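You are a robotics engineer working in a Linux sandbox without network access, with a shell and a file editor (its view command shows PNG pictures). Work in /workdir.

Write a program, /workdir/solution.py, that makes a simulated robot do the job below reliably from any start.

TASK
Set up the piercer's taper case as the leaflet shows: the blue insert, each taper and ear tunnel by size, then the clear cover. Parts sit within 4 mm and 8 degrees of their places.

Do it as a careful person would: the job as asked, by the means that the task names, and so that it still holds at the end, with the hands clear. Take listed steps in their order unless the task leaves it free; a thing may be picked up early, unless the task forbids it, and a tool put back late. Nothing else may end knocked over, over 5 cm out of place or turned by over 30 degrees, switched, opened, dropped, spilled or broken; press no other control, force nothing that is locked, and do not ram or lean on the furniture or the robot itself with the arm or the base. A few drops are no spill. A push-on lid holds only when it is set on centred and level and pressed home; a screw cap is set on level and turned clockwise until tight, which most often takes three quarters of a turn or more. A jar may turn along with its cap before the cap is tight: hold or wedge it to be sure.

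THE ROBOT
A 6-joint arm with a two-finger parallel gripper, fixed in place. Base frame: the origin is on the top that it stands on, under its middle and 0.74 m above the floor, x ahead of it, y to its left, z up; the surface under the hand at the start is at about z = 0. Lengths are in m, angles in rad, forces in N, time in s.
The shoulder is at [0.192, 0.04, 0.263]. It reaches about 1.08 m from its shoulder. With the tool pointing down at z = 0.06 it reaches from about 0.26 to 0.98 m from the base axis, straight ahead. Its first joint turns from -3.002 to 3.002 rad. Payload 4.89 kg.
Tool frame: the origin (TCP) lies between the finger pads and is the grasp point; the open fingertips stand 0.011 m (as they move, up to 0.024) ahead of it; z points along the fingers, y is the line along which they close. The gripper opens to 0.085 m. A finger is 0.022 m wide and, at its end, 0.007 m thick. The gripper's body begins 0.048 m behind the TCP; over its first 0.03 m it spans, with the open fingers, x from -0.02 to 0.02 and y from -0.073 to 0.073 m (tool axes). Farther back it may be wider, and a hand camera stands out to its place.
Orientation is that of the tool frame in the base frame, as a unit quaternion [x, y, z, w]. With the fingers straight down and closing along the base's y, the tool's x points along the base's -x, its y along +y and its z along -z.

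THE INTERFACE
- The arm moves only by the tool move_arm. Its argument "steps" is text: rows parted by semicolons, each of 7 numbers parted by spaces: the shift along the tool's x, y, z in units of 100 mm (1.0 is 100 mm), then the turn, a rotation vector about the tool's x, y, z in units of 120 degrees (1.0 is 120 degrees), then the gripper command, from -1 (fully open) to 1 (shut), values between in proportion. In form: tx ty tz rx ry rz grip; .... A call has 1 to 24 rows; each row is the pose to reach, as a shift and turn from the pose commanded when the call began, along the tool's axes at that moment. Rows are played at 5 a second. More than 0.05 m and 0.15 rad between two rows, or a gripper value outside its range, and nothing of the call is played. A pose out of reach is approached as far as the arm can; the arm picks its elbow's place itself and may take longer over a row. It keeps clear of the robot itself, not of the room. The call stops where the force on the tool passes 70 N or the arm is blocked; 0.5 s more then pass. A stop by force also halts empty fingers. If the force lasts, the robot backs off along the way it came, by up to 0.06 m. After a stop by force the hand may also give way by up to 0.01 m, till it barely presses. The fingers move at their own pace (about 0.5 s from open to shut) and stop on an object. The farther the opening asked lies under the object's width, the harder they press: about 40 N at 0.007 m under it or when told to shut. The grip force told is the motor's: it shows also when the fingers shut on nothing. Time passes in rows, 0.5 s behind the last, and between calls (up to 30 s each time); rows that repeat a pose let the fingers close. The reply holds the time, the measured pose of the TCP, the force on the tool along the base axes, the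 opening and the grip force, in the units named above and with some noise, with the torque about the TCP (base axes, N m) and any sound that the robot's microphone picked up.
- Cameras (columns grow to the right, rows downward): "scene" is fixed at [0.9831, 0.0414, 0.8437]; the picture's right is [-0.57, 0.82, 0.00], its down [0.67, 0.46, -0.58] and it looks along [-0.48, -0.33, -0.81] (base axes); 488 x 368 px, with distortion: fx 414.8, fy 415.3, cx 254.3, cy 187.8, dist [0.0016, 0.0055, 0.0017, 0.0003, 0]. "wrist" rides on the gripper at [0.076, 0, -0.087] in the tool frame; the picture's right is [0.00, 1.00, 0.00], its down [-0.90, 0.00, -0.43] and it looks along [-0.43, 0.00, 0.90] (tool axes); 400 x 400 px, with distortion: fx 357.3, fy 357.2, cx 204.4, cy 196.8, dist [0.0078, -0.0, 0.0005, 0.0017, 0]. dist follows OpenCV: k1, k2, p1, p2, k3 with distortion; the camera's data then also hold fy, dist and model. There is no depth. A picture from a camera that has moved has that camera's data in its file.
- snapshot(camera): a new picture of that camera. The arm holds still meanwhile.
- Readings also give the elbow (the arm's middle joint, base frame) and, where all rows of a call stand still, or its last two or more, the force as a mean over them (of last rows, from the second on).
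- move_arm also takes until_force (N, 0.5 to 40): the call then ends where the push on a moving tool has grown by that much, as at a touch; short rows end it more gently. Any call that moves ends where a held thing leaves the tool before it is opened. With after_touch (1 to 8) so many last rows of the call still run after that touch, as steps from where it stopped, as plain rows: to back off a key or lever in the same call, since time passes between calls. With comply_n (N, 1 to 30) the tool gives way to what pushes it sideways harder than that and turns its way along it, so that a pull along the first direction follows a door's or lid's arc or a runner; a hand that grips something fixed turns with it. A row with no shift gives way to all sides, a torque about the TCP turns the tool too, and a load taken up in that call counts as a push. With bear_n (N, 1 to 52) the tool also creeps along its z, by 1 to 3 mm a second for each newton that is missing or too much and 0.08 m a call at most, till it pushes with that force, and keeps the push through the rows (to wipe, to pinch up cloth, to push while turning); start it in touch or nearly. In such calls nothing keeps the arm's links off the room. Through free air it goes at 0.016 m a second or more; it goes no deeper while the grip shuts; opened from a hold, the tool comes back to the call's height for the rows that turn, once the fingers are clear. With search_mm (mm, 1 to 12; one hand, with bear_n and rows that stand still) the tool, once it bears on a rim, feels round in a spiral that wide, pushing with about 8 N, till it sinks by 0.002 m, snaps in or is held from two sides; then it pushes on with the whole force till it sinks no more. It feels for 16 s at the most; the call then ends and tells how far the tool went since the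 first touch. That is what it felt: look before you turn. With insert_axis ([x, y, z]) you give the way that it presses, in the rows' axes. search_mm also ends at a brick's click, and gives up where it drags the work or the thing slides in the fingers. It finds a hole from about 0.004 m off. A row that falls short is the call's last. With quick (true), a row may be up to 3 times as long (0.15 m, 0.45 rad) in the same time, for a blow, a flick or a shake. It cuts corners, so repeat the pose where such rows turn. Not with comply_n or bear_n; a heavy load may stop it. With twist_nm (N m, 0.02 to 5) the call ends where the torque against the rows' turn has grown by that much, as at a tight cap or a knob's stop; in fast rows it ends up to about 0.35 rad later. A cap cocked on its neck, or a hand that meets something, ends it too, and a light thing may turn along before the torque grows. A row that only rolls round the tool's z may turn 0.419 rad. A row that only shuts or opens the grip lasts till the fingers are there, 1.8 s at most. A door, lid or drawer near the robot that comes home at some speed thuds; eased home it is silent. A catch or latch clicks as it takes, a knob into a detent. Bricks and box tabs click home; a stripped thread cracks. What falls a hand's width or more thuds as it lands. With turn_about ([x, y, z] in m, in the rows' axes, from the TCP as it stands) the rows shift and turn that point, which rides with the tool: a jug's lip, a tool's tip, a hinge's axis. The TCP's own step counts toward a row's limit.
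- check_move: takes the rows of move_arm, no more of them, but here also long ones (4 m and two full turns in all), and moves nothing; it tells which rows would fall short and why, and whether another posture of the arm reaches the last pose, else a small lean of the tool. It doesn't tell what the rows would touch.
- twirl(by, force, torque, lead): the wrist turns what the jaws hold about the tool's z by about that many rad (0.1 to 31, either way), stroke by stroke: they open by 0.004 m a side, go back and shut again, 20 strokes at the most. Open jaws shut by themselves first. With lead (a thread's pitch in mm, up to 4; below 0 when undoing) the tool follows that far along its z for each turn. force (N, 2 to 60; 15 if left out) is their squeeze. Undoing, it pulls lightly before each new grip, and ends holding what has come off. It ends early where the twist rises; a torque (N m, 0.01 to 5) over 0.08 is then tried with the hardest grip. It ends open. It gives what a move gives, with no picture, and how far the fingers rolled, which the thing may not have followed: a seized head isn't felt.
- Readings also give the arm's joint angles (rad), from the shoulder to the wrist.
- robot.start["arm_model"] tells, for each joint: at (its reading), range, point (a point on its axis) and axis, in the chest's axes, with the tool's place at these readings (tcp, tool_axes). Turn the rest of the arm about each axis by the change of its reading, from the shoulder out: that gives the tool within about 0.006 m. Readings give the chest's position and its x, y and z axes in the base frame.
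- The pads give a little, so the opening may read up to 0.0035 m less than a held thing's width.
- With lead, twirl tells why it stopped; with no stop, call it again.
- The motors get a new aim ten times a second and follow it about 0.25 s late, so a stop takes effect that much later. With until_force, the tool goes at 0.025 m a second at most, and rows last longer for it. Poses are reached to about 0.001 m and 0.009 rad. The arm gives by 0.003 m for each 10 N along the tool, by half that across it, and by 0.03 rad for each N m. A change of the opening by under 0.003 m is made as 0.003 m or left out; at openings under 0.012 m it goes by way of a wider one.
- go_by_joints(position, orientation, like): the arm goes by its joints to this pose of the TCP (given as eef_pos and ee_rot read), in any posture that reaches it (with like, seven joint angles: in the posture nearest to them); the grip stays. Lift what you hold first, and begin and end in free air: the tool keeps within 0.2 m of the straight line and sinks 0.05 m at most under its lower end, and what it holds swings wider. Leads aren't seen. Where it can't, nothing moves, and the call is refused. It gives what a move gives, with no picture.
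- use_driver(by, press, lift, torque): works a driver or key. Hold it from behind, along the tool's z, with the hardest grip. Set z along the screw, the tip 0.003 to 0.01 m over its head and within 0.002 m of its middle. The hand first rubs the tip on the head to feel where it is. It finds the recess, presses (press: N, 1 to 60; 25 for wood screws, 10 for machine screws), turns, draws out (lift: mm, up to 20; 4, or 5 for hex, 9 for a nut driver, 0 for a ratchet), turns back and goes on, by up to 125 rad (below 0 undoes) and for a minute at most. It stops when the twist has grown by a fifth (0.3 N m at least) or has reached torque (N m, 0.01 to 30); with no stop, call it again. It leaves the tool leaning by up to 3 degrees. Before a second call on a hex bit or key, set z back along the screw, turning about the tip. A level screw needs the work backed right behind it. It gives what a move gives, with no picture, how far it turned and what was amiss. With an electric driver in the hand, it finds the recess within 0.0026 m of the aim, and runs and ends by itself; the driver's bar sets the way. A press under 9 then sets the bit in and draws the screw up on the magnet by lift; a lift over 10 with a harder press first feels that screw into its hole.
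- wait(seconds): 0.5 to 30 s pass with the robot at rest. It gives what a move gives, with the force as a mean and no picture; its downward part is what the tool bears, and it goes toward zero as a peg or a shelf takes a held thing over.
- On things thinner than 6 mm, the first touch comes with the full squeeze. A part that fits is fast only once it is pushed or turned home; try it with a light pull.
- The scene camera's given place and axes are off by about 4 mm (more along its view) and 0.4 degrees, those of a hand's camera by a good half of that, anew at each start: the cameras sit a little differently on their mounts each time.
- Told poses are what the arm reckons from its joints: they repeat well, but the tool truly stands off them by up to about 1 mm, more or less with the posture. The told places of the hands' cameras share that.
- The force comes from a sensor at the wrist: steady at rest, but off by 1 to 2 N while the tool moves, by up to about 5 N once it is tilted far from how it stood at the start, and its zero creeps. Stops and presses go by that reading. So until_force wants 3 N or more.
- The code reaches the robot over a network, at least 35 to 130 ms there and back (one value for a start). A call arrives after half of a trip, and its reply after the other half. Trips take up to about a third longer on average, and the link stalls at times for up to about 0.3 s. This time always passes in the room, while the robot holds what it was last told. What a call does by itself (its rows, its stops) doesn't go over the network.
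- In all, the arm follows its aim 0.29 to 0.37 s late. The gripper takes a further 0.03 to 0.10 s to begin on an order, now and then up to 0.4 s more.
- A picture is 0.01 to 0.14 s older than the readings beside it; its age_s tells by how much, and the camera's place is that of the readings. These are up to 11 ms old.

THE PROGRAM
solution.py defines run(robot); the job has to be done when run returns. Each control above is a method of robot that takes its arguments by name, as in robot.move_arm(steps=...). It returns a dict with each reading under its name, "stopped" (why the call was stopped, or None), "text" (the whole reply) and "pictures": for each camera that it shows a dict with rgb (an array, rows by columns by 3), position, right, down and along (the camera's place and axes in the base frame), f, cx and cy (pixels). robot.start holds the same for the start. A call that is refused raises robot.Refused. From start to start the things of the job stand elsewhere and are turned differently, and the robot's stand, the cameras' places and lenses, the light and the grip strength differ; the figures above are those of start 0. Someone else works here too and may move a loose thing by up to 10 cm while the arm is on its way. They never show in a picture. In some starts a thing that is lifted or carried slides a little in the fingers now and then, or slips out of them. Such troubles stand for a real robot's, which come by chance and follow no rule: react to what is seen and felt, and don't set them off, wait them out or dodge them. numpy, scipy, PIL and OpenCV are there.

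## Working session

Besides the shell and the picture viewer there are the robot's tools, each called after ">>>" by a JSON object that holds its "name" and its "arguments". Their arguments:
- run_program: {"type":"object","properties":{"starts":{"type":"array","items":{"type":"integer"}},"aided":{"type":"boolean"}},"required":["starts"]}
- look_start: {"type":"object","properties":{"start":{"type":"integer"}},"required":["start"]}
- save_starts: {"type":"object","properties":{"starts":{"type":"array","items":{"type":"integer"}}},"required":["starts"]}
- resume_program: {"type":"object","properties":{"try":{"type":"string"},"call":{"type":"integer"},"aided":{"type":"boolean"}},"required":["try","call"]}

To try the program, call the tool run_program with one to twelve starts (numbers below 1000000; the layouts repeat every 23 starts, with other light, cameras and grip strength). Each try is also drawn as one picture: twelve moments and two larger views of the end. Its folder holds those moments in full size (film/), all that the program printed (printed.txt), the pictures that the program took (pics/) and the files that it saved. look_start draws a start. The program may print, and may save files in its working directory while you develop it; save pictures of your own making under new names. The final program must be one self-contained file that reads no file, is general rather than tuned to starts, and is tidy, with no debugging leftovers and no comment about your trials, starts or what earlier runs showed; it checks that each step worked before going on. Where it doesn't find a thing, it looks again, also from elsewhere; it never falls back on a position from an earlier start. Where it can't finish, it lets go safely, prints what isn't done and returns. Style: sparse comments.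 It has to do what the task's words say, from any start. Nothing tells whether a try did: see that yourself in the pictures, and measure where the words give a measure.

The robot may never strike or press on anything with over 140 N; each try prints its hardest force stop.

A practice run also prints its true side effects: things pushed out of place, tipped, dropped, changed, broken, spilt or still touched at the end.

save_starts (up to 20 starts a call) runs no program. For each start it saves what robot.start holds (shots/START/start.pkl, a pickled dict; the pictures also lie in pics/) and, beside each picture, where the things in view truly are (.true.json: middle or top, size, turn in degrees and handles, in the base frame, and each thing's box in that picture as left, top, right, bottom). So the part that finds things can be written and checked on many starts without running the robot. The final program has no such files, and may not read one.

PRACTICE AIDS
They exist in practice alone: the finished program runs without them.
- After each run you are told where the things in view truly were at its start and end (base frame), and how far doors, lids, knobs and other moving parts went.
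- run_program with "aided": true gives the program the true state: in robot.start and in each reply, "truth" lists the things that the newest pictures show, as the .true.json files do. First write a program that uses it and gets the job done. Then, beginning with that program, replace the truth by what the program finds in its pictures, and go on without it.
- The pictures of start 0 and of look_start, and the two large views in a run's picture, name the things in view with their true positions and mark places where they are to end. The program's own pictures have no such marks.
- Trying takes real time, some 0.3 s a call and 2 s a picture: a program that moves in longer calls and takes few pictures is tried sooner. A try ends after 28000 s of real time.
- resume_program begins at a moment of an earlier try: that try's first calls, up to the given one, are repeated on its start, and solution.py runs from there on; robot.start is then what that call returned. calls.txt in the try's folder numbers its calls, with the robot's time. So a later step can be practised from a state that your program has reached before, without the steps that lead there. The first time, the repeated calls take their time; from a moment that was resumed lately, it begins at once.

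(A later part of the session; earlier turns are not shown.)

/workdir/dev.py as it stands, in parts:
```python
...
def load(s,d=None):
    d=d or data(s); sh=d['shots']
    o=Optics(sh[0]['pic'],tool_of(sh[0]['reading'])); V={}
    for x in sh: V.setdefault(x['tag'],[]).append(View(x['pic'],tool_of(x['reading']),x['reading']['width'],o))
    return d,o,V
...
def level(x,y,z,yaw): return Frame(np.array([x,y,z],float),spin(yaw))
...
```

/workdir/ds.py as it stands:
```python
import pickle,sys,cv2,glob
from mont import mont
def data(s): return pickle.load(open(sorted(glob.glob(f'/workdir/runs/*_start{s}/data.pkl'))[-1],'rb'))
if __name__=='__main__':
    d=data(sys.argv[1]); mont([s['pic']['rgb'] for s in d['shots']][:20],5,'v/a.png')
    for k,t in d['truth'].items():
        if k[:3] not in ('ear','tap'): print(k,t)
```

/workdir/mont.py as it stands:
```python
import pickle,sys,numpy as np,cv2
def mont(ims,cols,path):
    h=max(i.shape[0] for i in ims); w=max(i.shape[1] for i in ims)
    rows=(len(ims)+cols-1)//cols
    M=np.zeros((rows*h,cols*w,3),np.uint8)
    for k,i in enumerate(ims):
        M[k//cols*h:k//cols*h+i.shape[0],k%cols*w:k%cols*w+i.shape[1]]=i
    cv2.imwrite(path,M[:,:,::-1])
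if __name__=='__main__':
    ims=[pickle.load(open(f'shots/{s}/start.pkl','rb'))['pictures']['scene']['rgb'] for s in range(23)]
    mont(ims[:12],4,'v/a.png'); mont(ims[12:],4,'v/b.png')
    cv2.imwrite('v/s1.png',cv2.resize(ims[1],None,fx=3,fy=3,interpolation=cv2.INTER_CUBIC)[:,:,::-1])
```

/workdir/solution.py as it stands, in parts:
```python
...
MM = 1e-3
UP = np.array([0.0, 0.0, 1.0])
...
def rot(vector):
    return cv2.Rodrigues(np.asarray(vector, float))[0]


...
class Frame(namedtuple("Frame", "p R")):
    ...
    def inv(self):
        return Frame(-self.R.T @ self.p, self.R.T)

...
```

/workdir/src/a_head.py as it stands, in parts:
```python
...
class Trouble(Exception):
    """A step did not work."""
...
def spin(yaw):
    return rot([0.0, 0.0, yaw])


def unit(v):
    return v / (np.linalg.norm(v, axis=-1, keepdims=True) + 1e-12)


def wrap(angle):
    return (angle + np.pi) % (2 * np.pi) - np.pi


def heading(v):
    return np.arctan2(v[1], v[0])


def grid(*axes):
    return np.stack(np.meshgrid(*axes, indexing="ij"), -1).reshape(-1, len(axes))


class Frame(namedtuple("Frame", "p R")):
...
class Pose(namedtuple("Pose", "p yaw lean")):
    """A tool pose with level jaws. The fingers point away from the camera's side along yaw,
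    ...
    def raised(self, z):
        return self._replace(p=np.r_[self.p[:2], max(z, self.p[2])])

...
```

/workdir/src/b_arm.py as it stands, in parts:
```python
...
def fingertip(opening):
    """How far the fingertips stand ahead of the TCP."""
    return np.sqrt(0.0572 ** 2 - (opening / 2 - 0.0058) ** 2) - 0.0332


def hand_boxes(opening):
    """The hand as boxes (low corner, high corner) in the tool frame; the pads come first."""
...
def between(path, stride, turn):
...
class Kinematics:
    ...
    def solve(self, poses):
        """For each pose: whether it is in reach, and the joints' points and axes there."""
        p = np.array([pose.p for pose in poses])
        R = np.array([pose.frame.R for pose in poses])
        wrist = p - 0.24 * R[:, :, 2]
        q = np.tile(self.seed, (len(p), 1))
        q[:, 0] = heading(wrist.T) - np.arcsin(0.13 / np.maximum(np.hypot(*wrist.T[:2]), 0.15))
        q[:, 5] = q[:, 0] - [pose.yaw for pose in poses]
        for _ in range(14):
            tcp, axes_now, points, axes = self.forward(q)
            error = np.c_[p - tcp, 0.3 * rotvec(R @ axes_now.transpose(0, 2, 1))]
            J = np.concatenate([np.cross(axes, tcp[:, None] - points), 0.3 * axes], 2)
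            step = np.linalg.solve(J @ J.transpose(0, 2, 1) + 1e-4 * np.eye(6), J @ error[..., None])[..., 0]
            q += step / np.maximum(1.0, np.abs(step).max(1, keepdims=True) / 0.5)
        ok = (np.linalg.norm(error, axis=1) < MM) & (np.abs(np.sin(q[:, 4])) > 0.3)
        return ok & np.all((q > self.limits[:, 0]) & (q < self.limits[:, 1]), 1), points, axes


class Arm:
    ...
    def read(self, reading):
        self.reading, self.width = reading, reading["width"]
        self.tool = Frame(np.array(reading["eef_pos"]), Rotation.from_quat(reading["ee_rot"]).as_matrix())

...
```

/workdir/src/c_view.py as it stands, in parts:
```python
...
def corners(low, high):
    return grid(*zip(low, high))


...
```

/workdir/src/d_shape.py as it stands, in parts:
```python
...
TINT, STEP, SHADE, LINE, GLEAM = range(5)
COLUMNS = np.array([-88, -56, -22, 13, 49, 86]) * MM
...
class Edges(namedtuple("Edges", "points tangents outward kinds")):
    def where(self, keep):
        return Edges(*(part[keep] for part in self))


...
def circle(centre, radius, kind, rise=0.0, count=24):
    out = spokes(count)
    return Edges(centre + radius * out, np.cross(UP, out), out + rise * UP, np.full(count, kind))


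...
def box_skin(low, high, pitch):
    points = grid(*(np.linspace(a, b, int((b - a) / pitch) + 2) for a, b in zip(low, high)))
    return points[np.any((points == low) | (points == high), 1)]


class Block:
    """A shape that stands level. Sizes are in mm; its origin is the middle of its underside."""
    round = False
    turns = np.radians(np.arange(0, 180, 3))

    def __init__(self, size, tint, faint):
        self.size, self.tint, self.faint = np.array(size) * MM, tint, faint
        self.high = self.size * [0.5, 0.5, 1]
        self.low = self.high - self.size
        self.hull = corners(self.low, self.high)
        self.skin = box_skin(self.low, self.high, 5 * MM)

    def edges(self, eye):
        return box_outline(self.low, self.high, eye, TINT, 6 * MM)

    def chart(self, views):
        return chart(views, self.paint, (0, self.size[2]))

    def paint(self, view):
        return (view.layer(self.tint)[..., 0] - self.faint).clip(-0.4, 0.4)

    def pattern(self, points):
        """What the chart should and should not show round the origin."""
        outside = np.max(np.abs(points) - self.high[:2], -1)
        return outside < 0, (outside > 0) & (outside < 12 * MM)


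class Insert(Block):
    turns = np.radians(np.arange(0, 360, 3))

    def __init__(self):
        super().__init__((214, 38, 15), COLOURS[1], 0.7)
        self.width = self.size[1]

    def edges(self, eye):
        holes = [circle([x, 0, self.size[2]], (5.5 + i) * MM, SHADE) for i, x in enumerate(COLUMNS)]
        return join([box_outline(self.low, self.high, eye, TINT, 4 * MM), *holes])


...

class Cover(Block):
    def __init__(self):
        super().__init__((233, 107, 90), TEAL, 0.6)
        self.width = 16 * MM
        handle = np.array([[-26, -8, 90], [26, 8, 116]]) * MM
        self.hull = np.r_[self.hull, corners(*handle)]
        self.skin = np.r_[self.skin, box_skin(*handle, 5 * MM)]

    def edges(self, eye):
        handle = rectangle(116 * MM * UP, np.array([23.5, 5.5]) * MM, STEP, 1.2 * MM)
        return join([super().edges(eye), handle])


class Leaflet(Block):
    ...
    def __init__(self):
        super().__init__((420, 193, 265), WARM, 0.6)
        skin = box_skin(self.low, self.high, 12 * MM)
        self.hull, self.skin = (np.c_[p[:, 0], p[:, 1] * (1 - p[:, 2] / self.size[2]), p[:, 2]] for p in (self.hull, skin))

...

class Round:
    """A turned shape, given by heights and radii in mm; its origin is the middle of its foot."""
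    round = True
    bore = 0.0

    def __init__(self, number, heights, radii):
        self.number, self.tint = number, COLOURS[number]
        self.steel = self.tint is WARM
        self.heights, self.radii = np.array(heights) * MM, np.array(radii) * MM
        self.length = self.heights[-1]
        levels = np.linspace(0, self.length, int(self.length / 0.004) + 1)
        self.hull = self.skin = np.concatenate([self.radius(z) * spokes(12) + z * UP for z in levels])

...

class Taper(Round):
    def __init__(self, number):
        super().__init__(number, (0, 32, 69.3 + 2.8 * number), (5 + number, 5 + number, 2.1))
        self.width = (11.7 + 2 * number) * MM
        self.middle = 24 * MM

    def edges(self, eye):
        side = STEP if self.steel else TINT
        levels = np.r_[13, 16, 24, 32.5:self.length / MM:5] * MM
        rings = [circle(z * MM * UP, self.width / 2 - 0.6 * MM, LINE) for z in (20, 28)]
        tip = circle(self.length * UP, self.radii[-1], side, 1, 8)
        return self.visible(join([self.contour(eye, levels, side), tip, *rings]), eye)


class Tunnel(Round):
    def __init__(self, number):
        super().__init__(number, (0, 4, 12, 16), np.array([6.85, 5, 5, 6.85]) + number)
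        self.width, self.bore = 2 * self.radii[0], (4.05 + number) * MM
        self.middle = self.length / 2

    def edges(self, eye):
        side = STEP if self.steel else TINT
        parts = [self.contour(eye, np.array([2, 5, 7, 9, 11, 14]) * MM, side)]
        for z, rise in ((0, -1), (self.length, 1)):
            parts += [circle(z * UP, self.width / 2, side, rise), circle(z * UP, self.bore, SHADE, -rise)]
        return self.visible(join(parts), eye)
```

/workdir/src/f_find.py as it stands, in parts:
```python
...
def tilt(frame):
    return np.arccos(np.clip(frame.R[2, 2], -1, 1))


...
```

View /workdir/m.png

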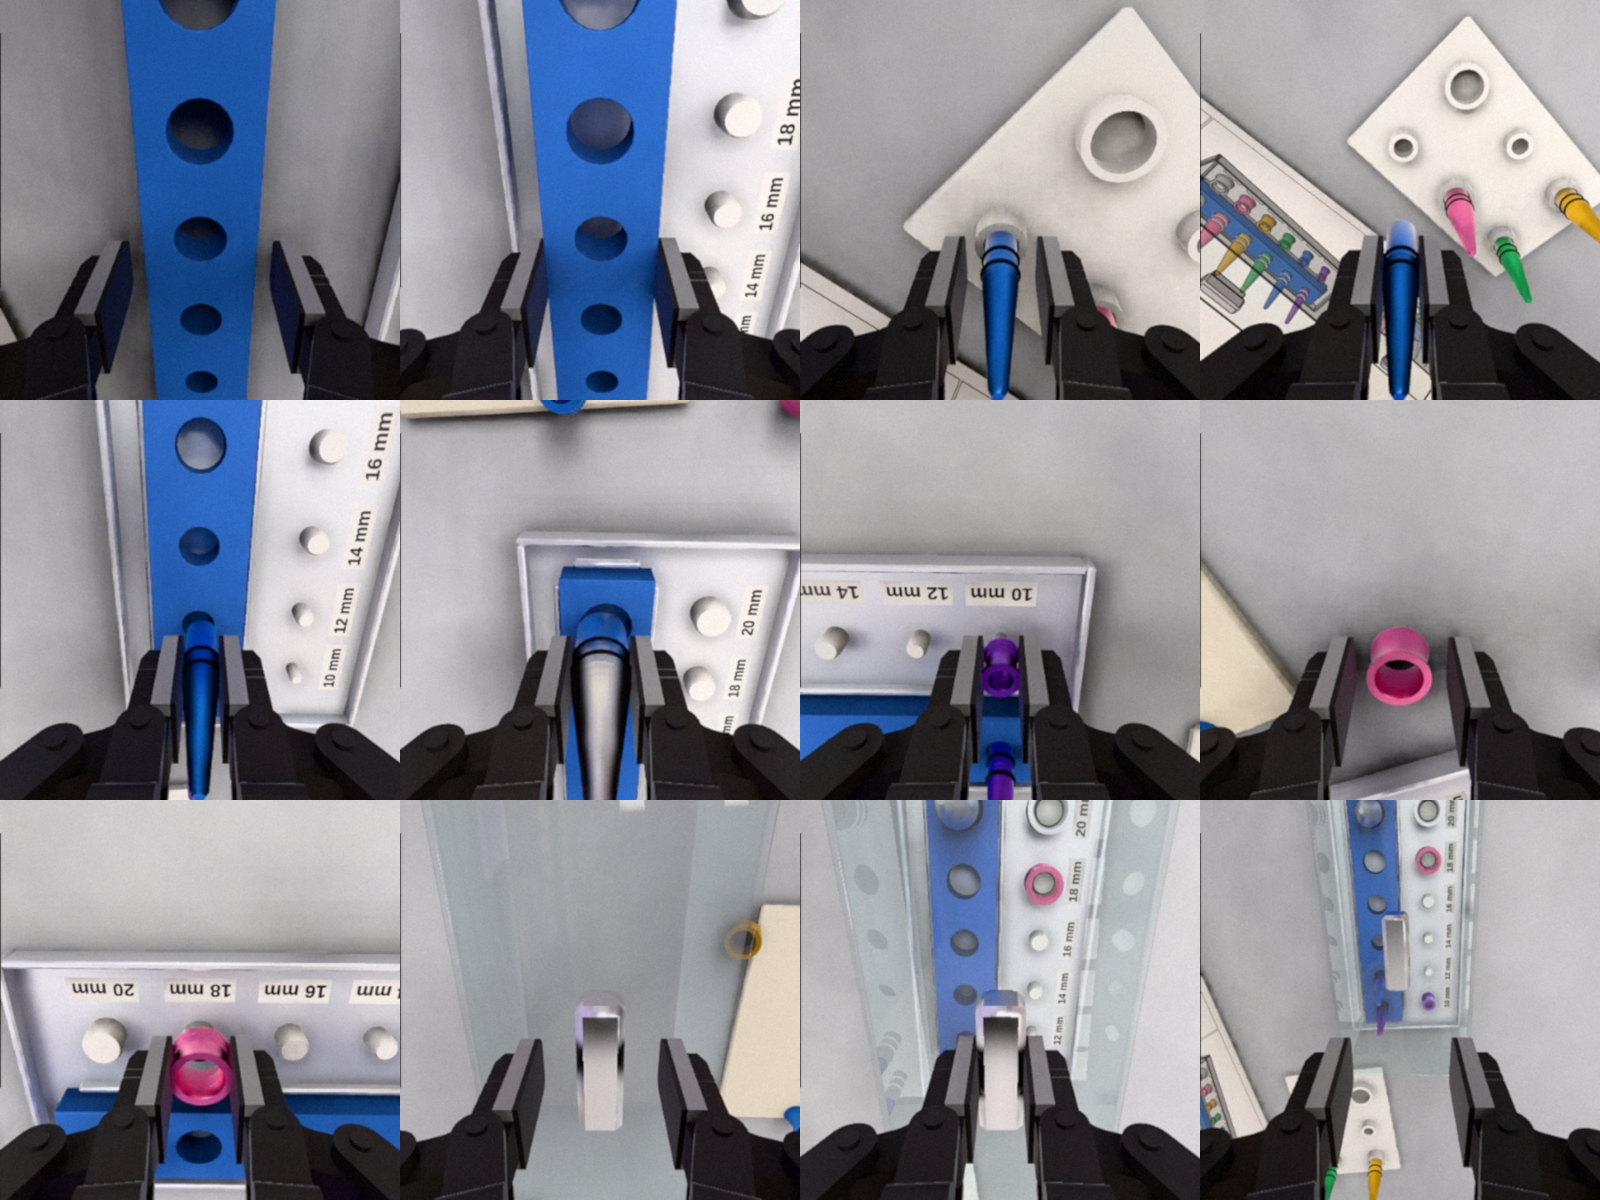

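```bash
cd /workdir && python3 -c "
from dev import *
ims=[]
for s in (0,6,12,20,4,5):
    ims.append(pickle.load(open(f'shots/{s}/start.pkl','rb'))['pictures']['scene']['rgb'])
mont(ims,3,'m.png')
st=pickle.load(open('shots/0/start.pkl','rb')); print(st['arm_model'])
"
```

```text
{'at': [-1.27985, 0.27768, 0.0, 1.74498, 2.02161, 1.57097, -1.2795], 'range': [[-2.96706, 2.96706], [-1.65806, 1.95477], [0.0, 0.0], [0.03491, 2.86234], [-1.15192, 4.76475], [-2.96706, 2.96706], [-3.05433, 3.05433]], 'point': [[0.06, 0.0, 0.0], [0.1922, 0.0396, 0.0], [0.1922, 0.0396, 0.0], [0.1001, -0.1096, 0.4087], [0.2013, -0.4474, 0.2376], [0.323, -0.411, 0.2376], [0.3516, -0.5067, 0.1374]], 'axis': [[0.0, 0.0, 1.0], [0.958, 0.2869, 0.0], [0.0, 0.0, 0.0], [0.958, 0.2869, 0.0], [-0.958, -0.2869, 0.0], [-0.2869, 0.958, 0.0011], [-0.0004, 0.001, -1.0]], 'slides': [False, False, False, False, False, False, False], 'tcp': [0.3516, -0.5066, -0.0046], 'tool_axes': [[-1.0, 0.0002, 0.0004], [0.0002, 1.0, 0.001], [-0.0004, 0.001, -1.0]]}
```

View /workdir/m.png

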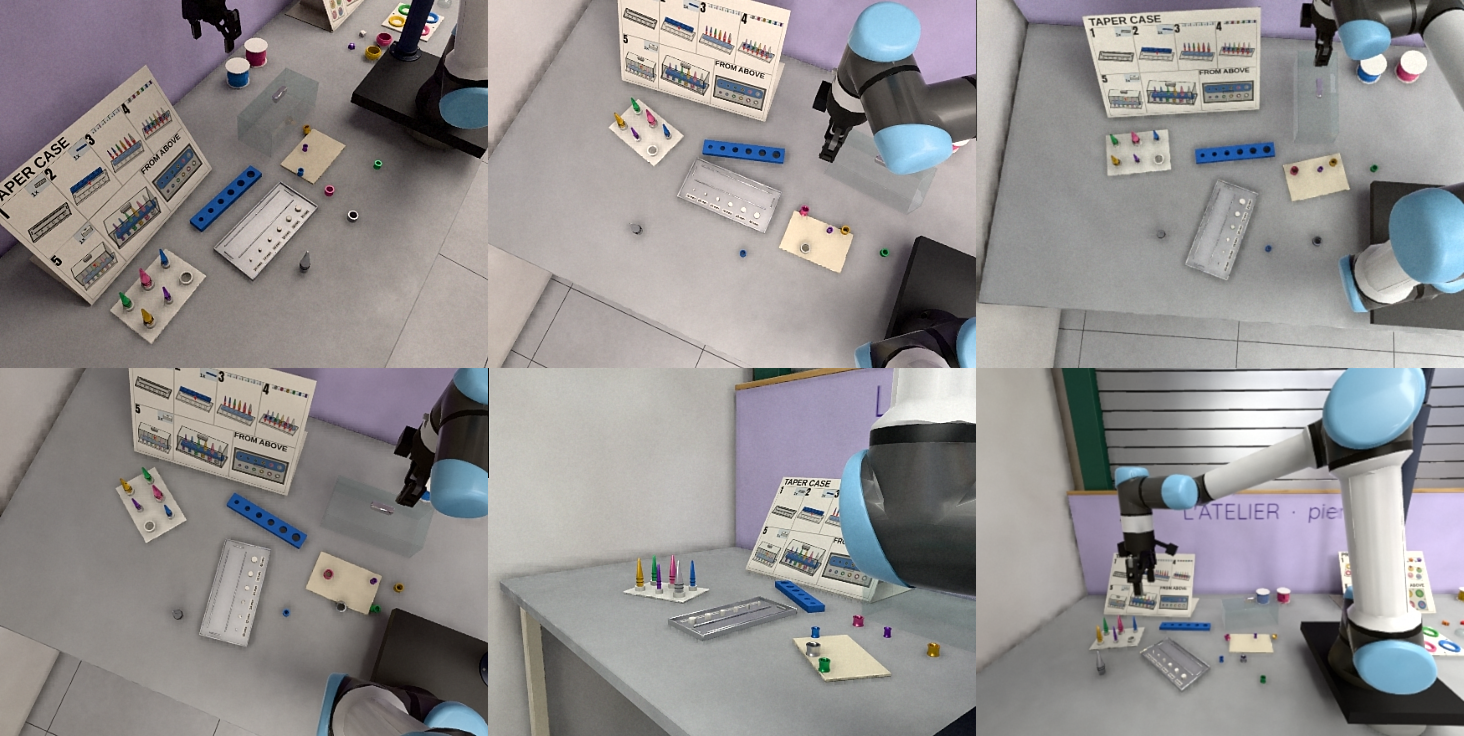

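```bash
cd /workdir && cp -r src src_v0 && python3 - <<'EOF'
import re
p='src/d_shape.py'; s=open(p).read()
s=s.replace('''class Block:
    """A shape that stands level. Sizes are in mm; its origin is the middle of its underside."""
    round = False
    turns = np.radians(np.arange(0, 180, 3))
''','''class Shape:
    """Its origin is the middle of its underside. A part is gripped over its width at the height middle,
    with the fingertips at the height tips, and goes into its seat by depth. A fit of the quality plain
    is believed, and it rights itself from a tilt of steady."""
    round = steel = False
    plain, steady, viewing_height = 0.3, 0.1, 0.28


class Block(Shape):
    turns = np.radians(np.arange(0, 180, 3))
''')
s=s.replace('''    turns = np.radians(np.arange(0, 360, 3))

    def __init__(self):
        super().__init__((214, 38, 15), COLOURS[1], 0.7)
        self.width = self.size[1]
''','''    turns = np.radians(np.arange(0, 360, 3))
    width, middle, tips, depth = np.array([38, 11, 7, 5]) * MM
    plain = 0.55

    def __init__(self):
        super().__init__((214, 38, 15), COLOURS[1], 0.7)
''')
s=s.replace("(5.5 + i) * MM, SHADE) for i, x in enumerate(COLUMNS)]","(5.3 + i) * MM, SHADE) for i, x in enumerate(COLUMNS)]")
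s=s.replace('''class Cover(Block):
    def __init__(self):
        super().__init__((233, 107, 90), TEAL, 0.6)
        self.width = 16 * MM
''','''class Cover(Block):
    width, middle, tips, depth = np.array([16, 108, 101, 10]) * MM

    def __init__(self):
        super().__init__((233, 107, 90), TEAL, 0.6)
''')
s=s.replace('''        skin = box_skin(self.low, self.high, 12 * MM)
''','''        skin = box_skin(self.low - [0.03, 0, 0], self.high + [0.03, 0, 0], 12 * MM)
''')
s=s.replace('''class Round:
    """A turned shape, given by heights and radii in mm; its origin is the middle of its foot."""
    round = True
    bore = 0.0
''','''class Round(Shape):
    """A turned shape, given by heights and radii in mm."""
    round, bore, viewing_height = True, 0.0, 0.22
''')
s=s.replace('''class Taper(Round):
    def __init__(self, number):
''','''class Taper(Round):
    middle, tips, depth = np.array([24, 17.5, 15]) * MM
    plain, steady = 0.38, 0.16

    def __init__(self, number):
''').replace('''        self.middle = 24 * MM
''','')
s=s.replace("rings = [circle(z * MM * UP, self.width / 2 - 0.6 * MM, LINE) for z in (20, 28)]","rings = [circle(z * MM * UP, self.width / 2 - 0.4 * MM, LINE) for z in (20.5, 28.5)]")
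s=s.replace('''class Tunnel(Round):
    def __init__(self, number):
''','''class Tunnel(Round):
    middle, tips, depth = np.array([8, 1.5, 10]) * MM
    plain, steady = 0.48, 0.46

    def __init__(self, number):
''').replace('''        self.middle = self.length / 2
''','')
open(p,'w').write(s)
EOF
cat > src/g_plan.py <<'EOF'
# ---------------------------------------------------------------- planning

COMPASS = np.arange(24) * np.pi / 12
STAND = np.array([[-0.1, -0.22, 0], [0.137, 0.22, 0.05]])
TRUNK = np.array([[-0.03, -0.09, 0], [0.15, 0.09, 0.35]])
ROBOT_SKIN = np.r_[box_skin(*STAND, 0.01), box_skin(*TRUNK, 0.02)]
HAND_CAMERA = np.array([0.076, 0, -0.087])
PAD = 11 * MM


def winding(pose):
    """How far the wrist has to be wound from its middle for a pose."""
    return wrap(pose.yaw - heading(pose.p) + np.arcsin(0.13 / max(np.hypot(*pose.p[:2]), 0.15)))


def unwound(pose):
    return pose._replace(yaw=winding(pose) - winding(pose._replace(yaw=heading(pose.p))) + heading(pose.p))


def putting(point, place, yaw, lean):
    """The pose that puts a point of the tool frame at a place."""
    return Pose(place - Pose(np.zeros(3), yaw, lean).frame(point), yaw, lean)


class Room:
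    """What the arm has to keep clear of, with the hand opened so far and a load in it."""

    def __init__(self, kinematics, skins, ceiling, opening, load=()):
        self.kinematics, self.ceiling = kinematics, ceiling
        self.tree = KDTree(np.concatenate([ROBOT_SKIN, *skins]))
        self.boxes = np.array([*hand_boxes(opening), *([hull.min(0), hull.max(0)] for hull in load)])
        self.corners = np.concatenate([corners(*box) for box in self.boxes])

    def lifted(self, pose, more=0.0):
        return pose.raised(pose.p[2] - pose.frame(self.corners)[:, 2].min() + self.ceiling + more)

    def hand_gap(self, pose):
        frame = pose.frame
        heights = frame(self.corners)[:, 2]
        near = self.tree.data[self.tree.query_ball_point(frame([0, 0, -0.04]), 0.2)]
        local = frame.inv()(near[near[:, 2] > heights.min() - MM])
        outside = np.maximum(self.boxes[:, :1] - local, local - self.boxes[:, 1:])
        gaps = np.linalg.norm(outside.clip(0), axis=2) + outside.max(2).clip(None, 0)
        return gaps.min(initial=heights[16:].min())

    def arm_gaps(self, poses):
        """The room left round the forearm and wrist; below zero where a pose is out of reach."""
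        ok, joints = self.kinematics.solve(poses)
        links = [joints[:, i] + share * (joints[:, i + 1] - joints[:, i])
                 for i, share in ((2, 0.5), (2, 0.75), (2, 1), (3, 1), (4, 0.5))]
        return np.where(ok, np.minimum(self.tree.query(links)[0], np.array(links)[..., 2]).min(0) - 0.06, -1)

    def choose(self, options, least, ample):
        """The best of (cost, pose) that can be come down to from above; a gap under ample costs more."""
        options = sorted(((cost, unwound(pose)) for cost, pose in options), key=lambda option: option[0])
        best, lowest = None, np.inf
        for i in range(0, len(options), 100):
            costs, poses = zip(*options[i:i + 100])
            if costs[0] >= lowest:
                break
            tops = [self.lifted(pose) for pose in poses]
            for cost, pose, top, gap in zip(costs, poses, tops, np.minimum(self.arm_gaps(poses), self.arm_gaps(tops))):
                for step in [pose, *between([pose, top], 0.012, 1)]:
                    gap = min(gap, self.hand_gap(step)) if gap >= least and cost < lowest else -1
                    total = cost + 3 * max(0, 1 - gap / ample)
                    if gap < least or total >= lowest:
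                        break
                else:
                    best, lowest = pose, total
        if best is None:
            raise Trouble("no room for the hand")
        return best

    def route(self, start, goal):
        """The poses to pass on a free way over the things."""
        for least, more in grid([0.015, 0.003], [0, 0.06, 0.18]):
            a, b = self.lifted(start, more), self.lifted(goal, more)
            middle = (a.p + b.p) / 2
            hub = np.r_[0.62 * unit(middle[:2] + [0.05, 0.1]), middle[2]]
            for via in ([], [b._replace(p=a.p)], [a._replace(p=b.p)], [a._replace(p=hub), b._replace(p=hub)]):
                poses = between([a, *via, b], 0.02, 0.2)
                if self.arm_gaps(poses).min() > least and all(self.hand_gap(pose) > least for pose in poses):
                    return [a, *via, b, goal]
        raise Trouble("no free way")


def viewpoints(target, height, slant, yaw):
    """Poses from which the hand camera sees a target at that height, slant and yaw, or nearly so."""
    for turn, lean, higher in grid(wrap(COMPASS), [0, -0.17, 0.17, 0.35], [0, 0.05, 0.1]):
        eye = target + (height + higher) * (UP - np.tan(slant + lean) * spin(yaw + turn)[:, 0])
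        yield abs(turn) + 4 * abs(lean) + 15 * higher, putting(HAND_CAMERA, eye, yaw + turn, lean)


def upright_lean(shape, held):
    """The tool's lean at which what it holds stands upright."""
    lean = np.arctan2(-held.R[0, 2], -held.R[2, 2])
    return (lean + 2.1) % np.pi - 2.1 if isinstance(shape, Tunnel) else lean


def grasps(shape, frame):
    """Poses that grip a thing, with their costs."""
    if shape.round and tilt(frame) < 0.15:
        yaws = COMPASS
    else:
        yaws = heading(frame.R[:, 2 if shape.round else 0]) + np.array([0, np.pi])
    middle, floor = frame(shape.middle * UP), frame(shape.hull)[:, 2].min()
    tips = max(floor + 1.5 * MM, middle[2] - (shape.middle - shape.tips) - (0.01 if tilt(frame) > 1 else 0))
    for yaw, lean, higher in grid(yaws, np.radians(np.arange(-35, 36, 5)), np.array([0, 2, 4, 6]) * MM):
        place = np.r_[middle[:2], tips + higher + PAD * (abs(np.sin(lean)) + np.cos(lean))]
        pose = putting([0, 0, fingertip(shape.width) - PAD], place, yaw, lean)
        upright = upright_lean(shape, pose.frame.inv() @ frame)
        yield 2 * abs(lean) + abs(upright) + 6 * max(0, -1.05 - upright, upright - 0.6) + 400 * higher, pose


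def gripped(shape, held):
    """A thing's frame in the tool frame once the jaws have centred and squared it."""
    middle = held(shape.middle * UP) * [1, 0, 1]
    z = unit(held.R[:, 2] * [1, 0, 1])
    y = np.array([0, 1.0 if shape.round else np.sign(held.R[1, 1]), 0])
    held = Frame(middle - shape.middle * z, np.c_[np.cross(y, z), y, z])
    if abs(np.arctan2(-z[0], -z[2]) - upright_lean(shape, held)) > 1:
        return held @ Frame(shape.length * UP, rot([0, np.pi, 0]))
    return held


def setting(shape, held, goal, yaw):
    """The pose near a yaw that brings a held thing to its goal."""
    lean = upright_lean(shape, held)
    if not shape.round:
        turn = heading(goal.R[:, 0]) - heading((Pose(0, yaw, lean).frame.R @ held.R)[:, 0])
        yaw += wrap(2 * turn) / 2 if isinstance(shape, Cover) else wrap(turn)
    return putting(held.p, goal.p, yaw, lean)


def set_downs(shape, held, spots, hand):
    """Poses that put a held thing on the bare top, upright if that can be done."""
    attitudes = [(0, 0)] + [(3 * abs(off), off) for off in np.r_[-3:4] * 0.15 if 0 < abs(off) < shape.steady]
    attitudes += [(8, np.pi / 2), (8, -np.pi / 2)] if shape.round else []
    load = np.r_[held(shape.hull), hand]
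    for cost, off in attitudes:
        lean = upright_lean(shape, held) + off
        if -1.4 < lean < 0.8:
            middle = held(shape.middle * UP)
            low = Pose(np.zeros(3), 0, lean).frame(load - middle)[:, 2].min()
            for (far, spot), yaw in ((spot, yaw) for spot in spots for yaw in COMPASS[::2]):
                pose = putting(middle, np.r_[spot, 0.5 * MM - low], yaw, lean)
                yield cost + far + 0.1 * abs(winding(pose)), pose


EOF
python3 - <<'EOF'
p='/workdir/src/b_arm.py'; s=open(p).read()
s=s.replace('''"""For each pose: whether it is in reach, and the joints' points and axes there."""''','''"""For each pose: whether it is in reach, and where the joints are there."""''')
s=s.replace("(q < self.limits[:, 1]), 1), points, axes","(q < self.limits[:, 1]), 1), points")
open(p,'w').write(s)
EOF
cat runs/007_start0/calls.txt | head -20; python3 -c "
import pickle
d=pickle.load(open('/workdir/runs/007_start0/data.pkl','rb'))
for x in d['shots']:
    if 'lifted' in x['tag'] or 'open' in x['tag']: print(x['tag'],x['reading']['width'],x['reading']['grasp_force'])
print(d['shots'][3]['reading']); print(d['shots'][3]['pic'].keys())
"
```

```text
1 4.3 s move_arm
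2 5.5 s move_arm
3 6.7 s move_arm
4 7.8 s move_arm
5 9.0 s move_arm
6 10.2 s move_arm
7 11.3 s move_arm
8 12.5 s move_arm
9 13.7 s move_arm
10 14.8 s move_arm
11 16.0 s move_arm
12 17.2 s move_arm
13 18.3 s move_arm
14 20.3 s move_arm
15 22.3 s move_arm
16 24.2 s move_arm
17 26.2 s move_arm
18 27.6 s move_arm
19 28.9 s move_arm
20 30.3 s move_arm
insert open 0.0501 0.0
insert lifted 0.038 20.0
taper0 open 0.0237 0.1
taper0 lifted 0.0116 28.1
taper1 open 0.0256 0.1
taper1 lifted 0.0137 28.2
taper5 open 0.0335 0.0
taper5 lifted 0.0216 31.1
tunnel0 open 0.0264 0.1
tunnel0 lifted 0.0137 27.9
tunnel4 open 0.0335 0.2
tunnel4 lifted 0.0216 31.2
tunnel5 open 0.0356 0.0
tunnel5 lifted 0.0237 31.9
cover open 0.0416 0.1
cover lifted 0.016 39.9
{'stopped': None, 'text': "time: 48.7\neef_pos: [0.5647, -0.2273, 0.045]\nee_rot: [0.051, 0.999, -0.002, 0.001]\ncontact_force: [0.5, 0.2, -1.2]\nwrist_torque: [-0.05, 0.07, 0.01]\nwidth: 0.038\ngrasp_force: 19.3\njoint angles: [-0.667, 0.572, 0.0, 2.016, 2.592, 1.573, -0.565]\nelbow: [0.2451, -0.1369, 0.6201]\njoints allow a turn about the tool's z of: [3.491, -2.443]\nchest position: [0.0001, -0.0, 0.263]\nchest axes: [[1.0, 0.0, 0.0], [0.0, 1.0, 0.0], [0.0, 0.0, 1.0]]", 'time': 48.7, 'eef_pos': [0.5647, -0.2273, 0.045], 'ee_rot': [0.051, 0.999, -0.002, 0.001], 'contact_force': [0.5, 0.2, -1.2], 'wrist_torque': [-0.05, 0.07, 0.01], 'width': 0.038, 'grasp_force': 19.3, 'joint angles': [-0.667, 0.572, 0.0, 2.016, 2.592, 1.573, -0.565], 'elbow': [0.2451, -0.1369, 0.6201], "joints allow a turn about the tool's z of": [3.491, -2.443], 'chest position': [0.0001, -0.0, 0.263], 'chest axes': [[1.0, 0.0, 0.0], [0.0, 1.0, 0.0], [0.0, 0.0, 1.0]]}
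dict_keys(['position', 'right', 'down', 'along', 'f', 'cx', 'cy', 'fy', 'dist', 'model', 'age_s', 'rgb'])
```

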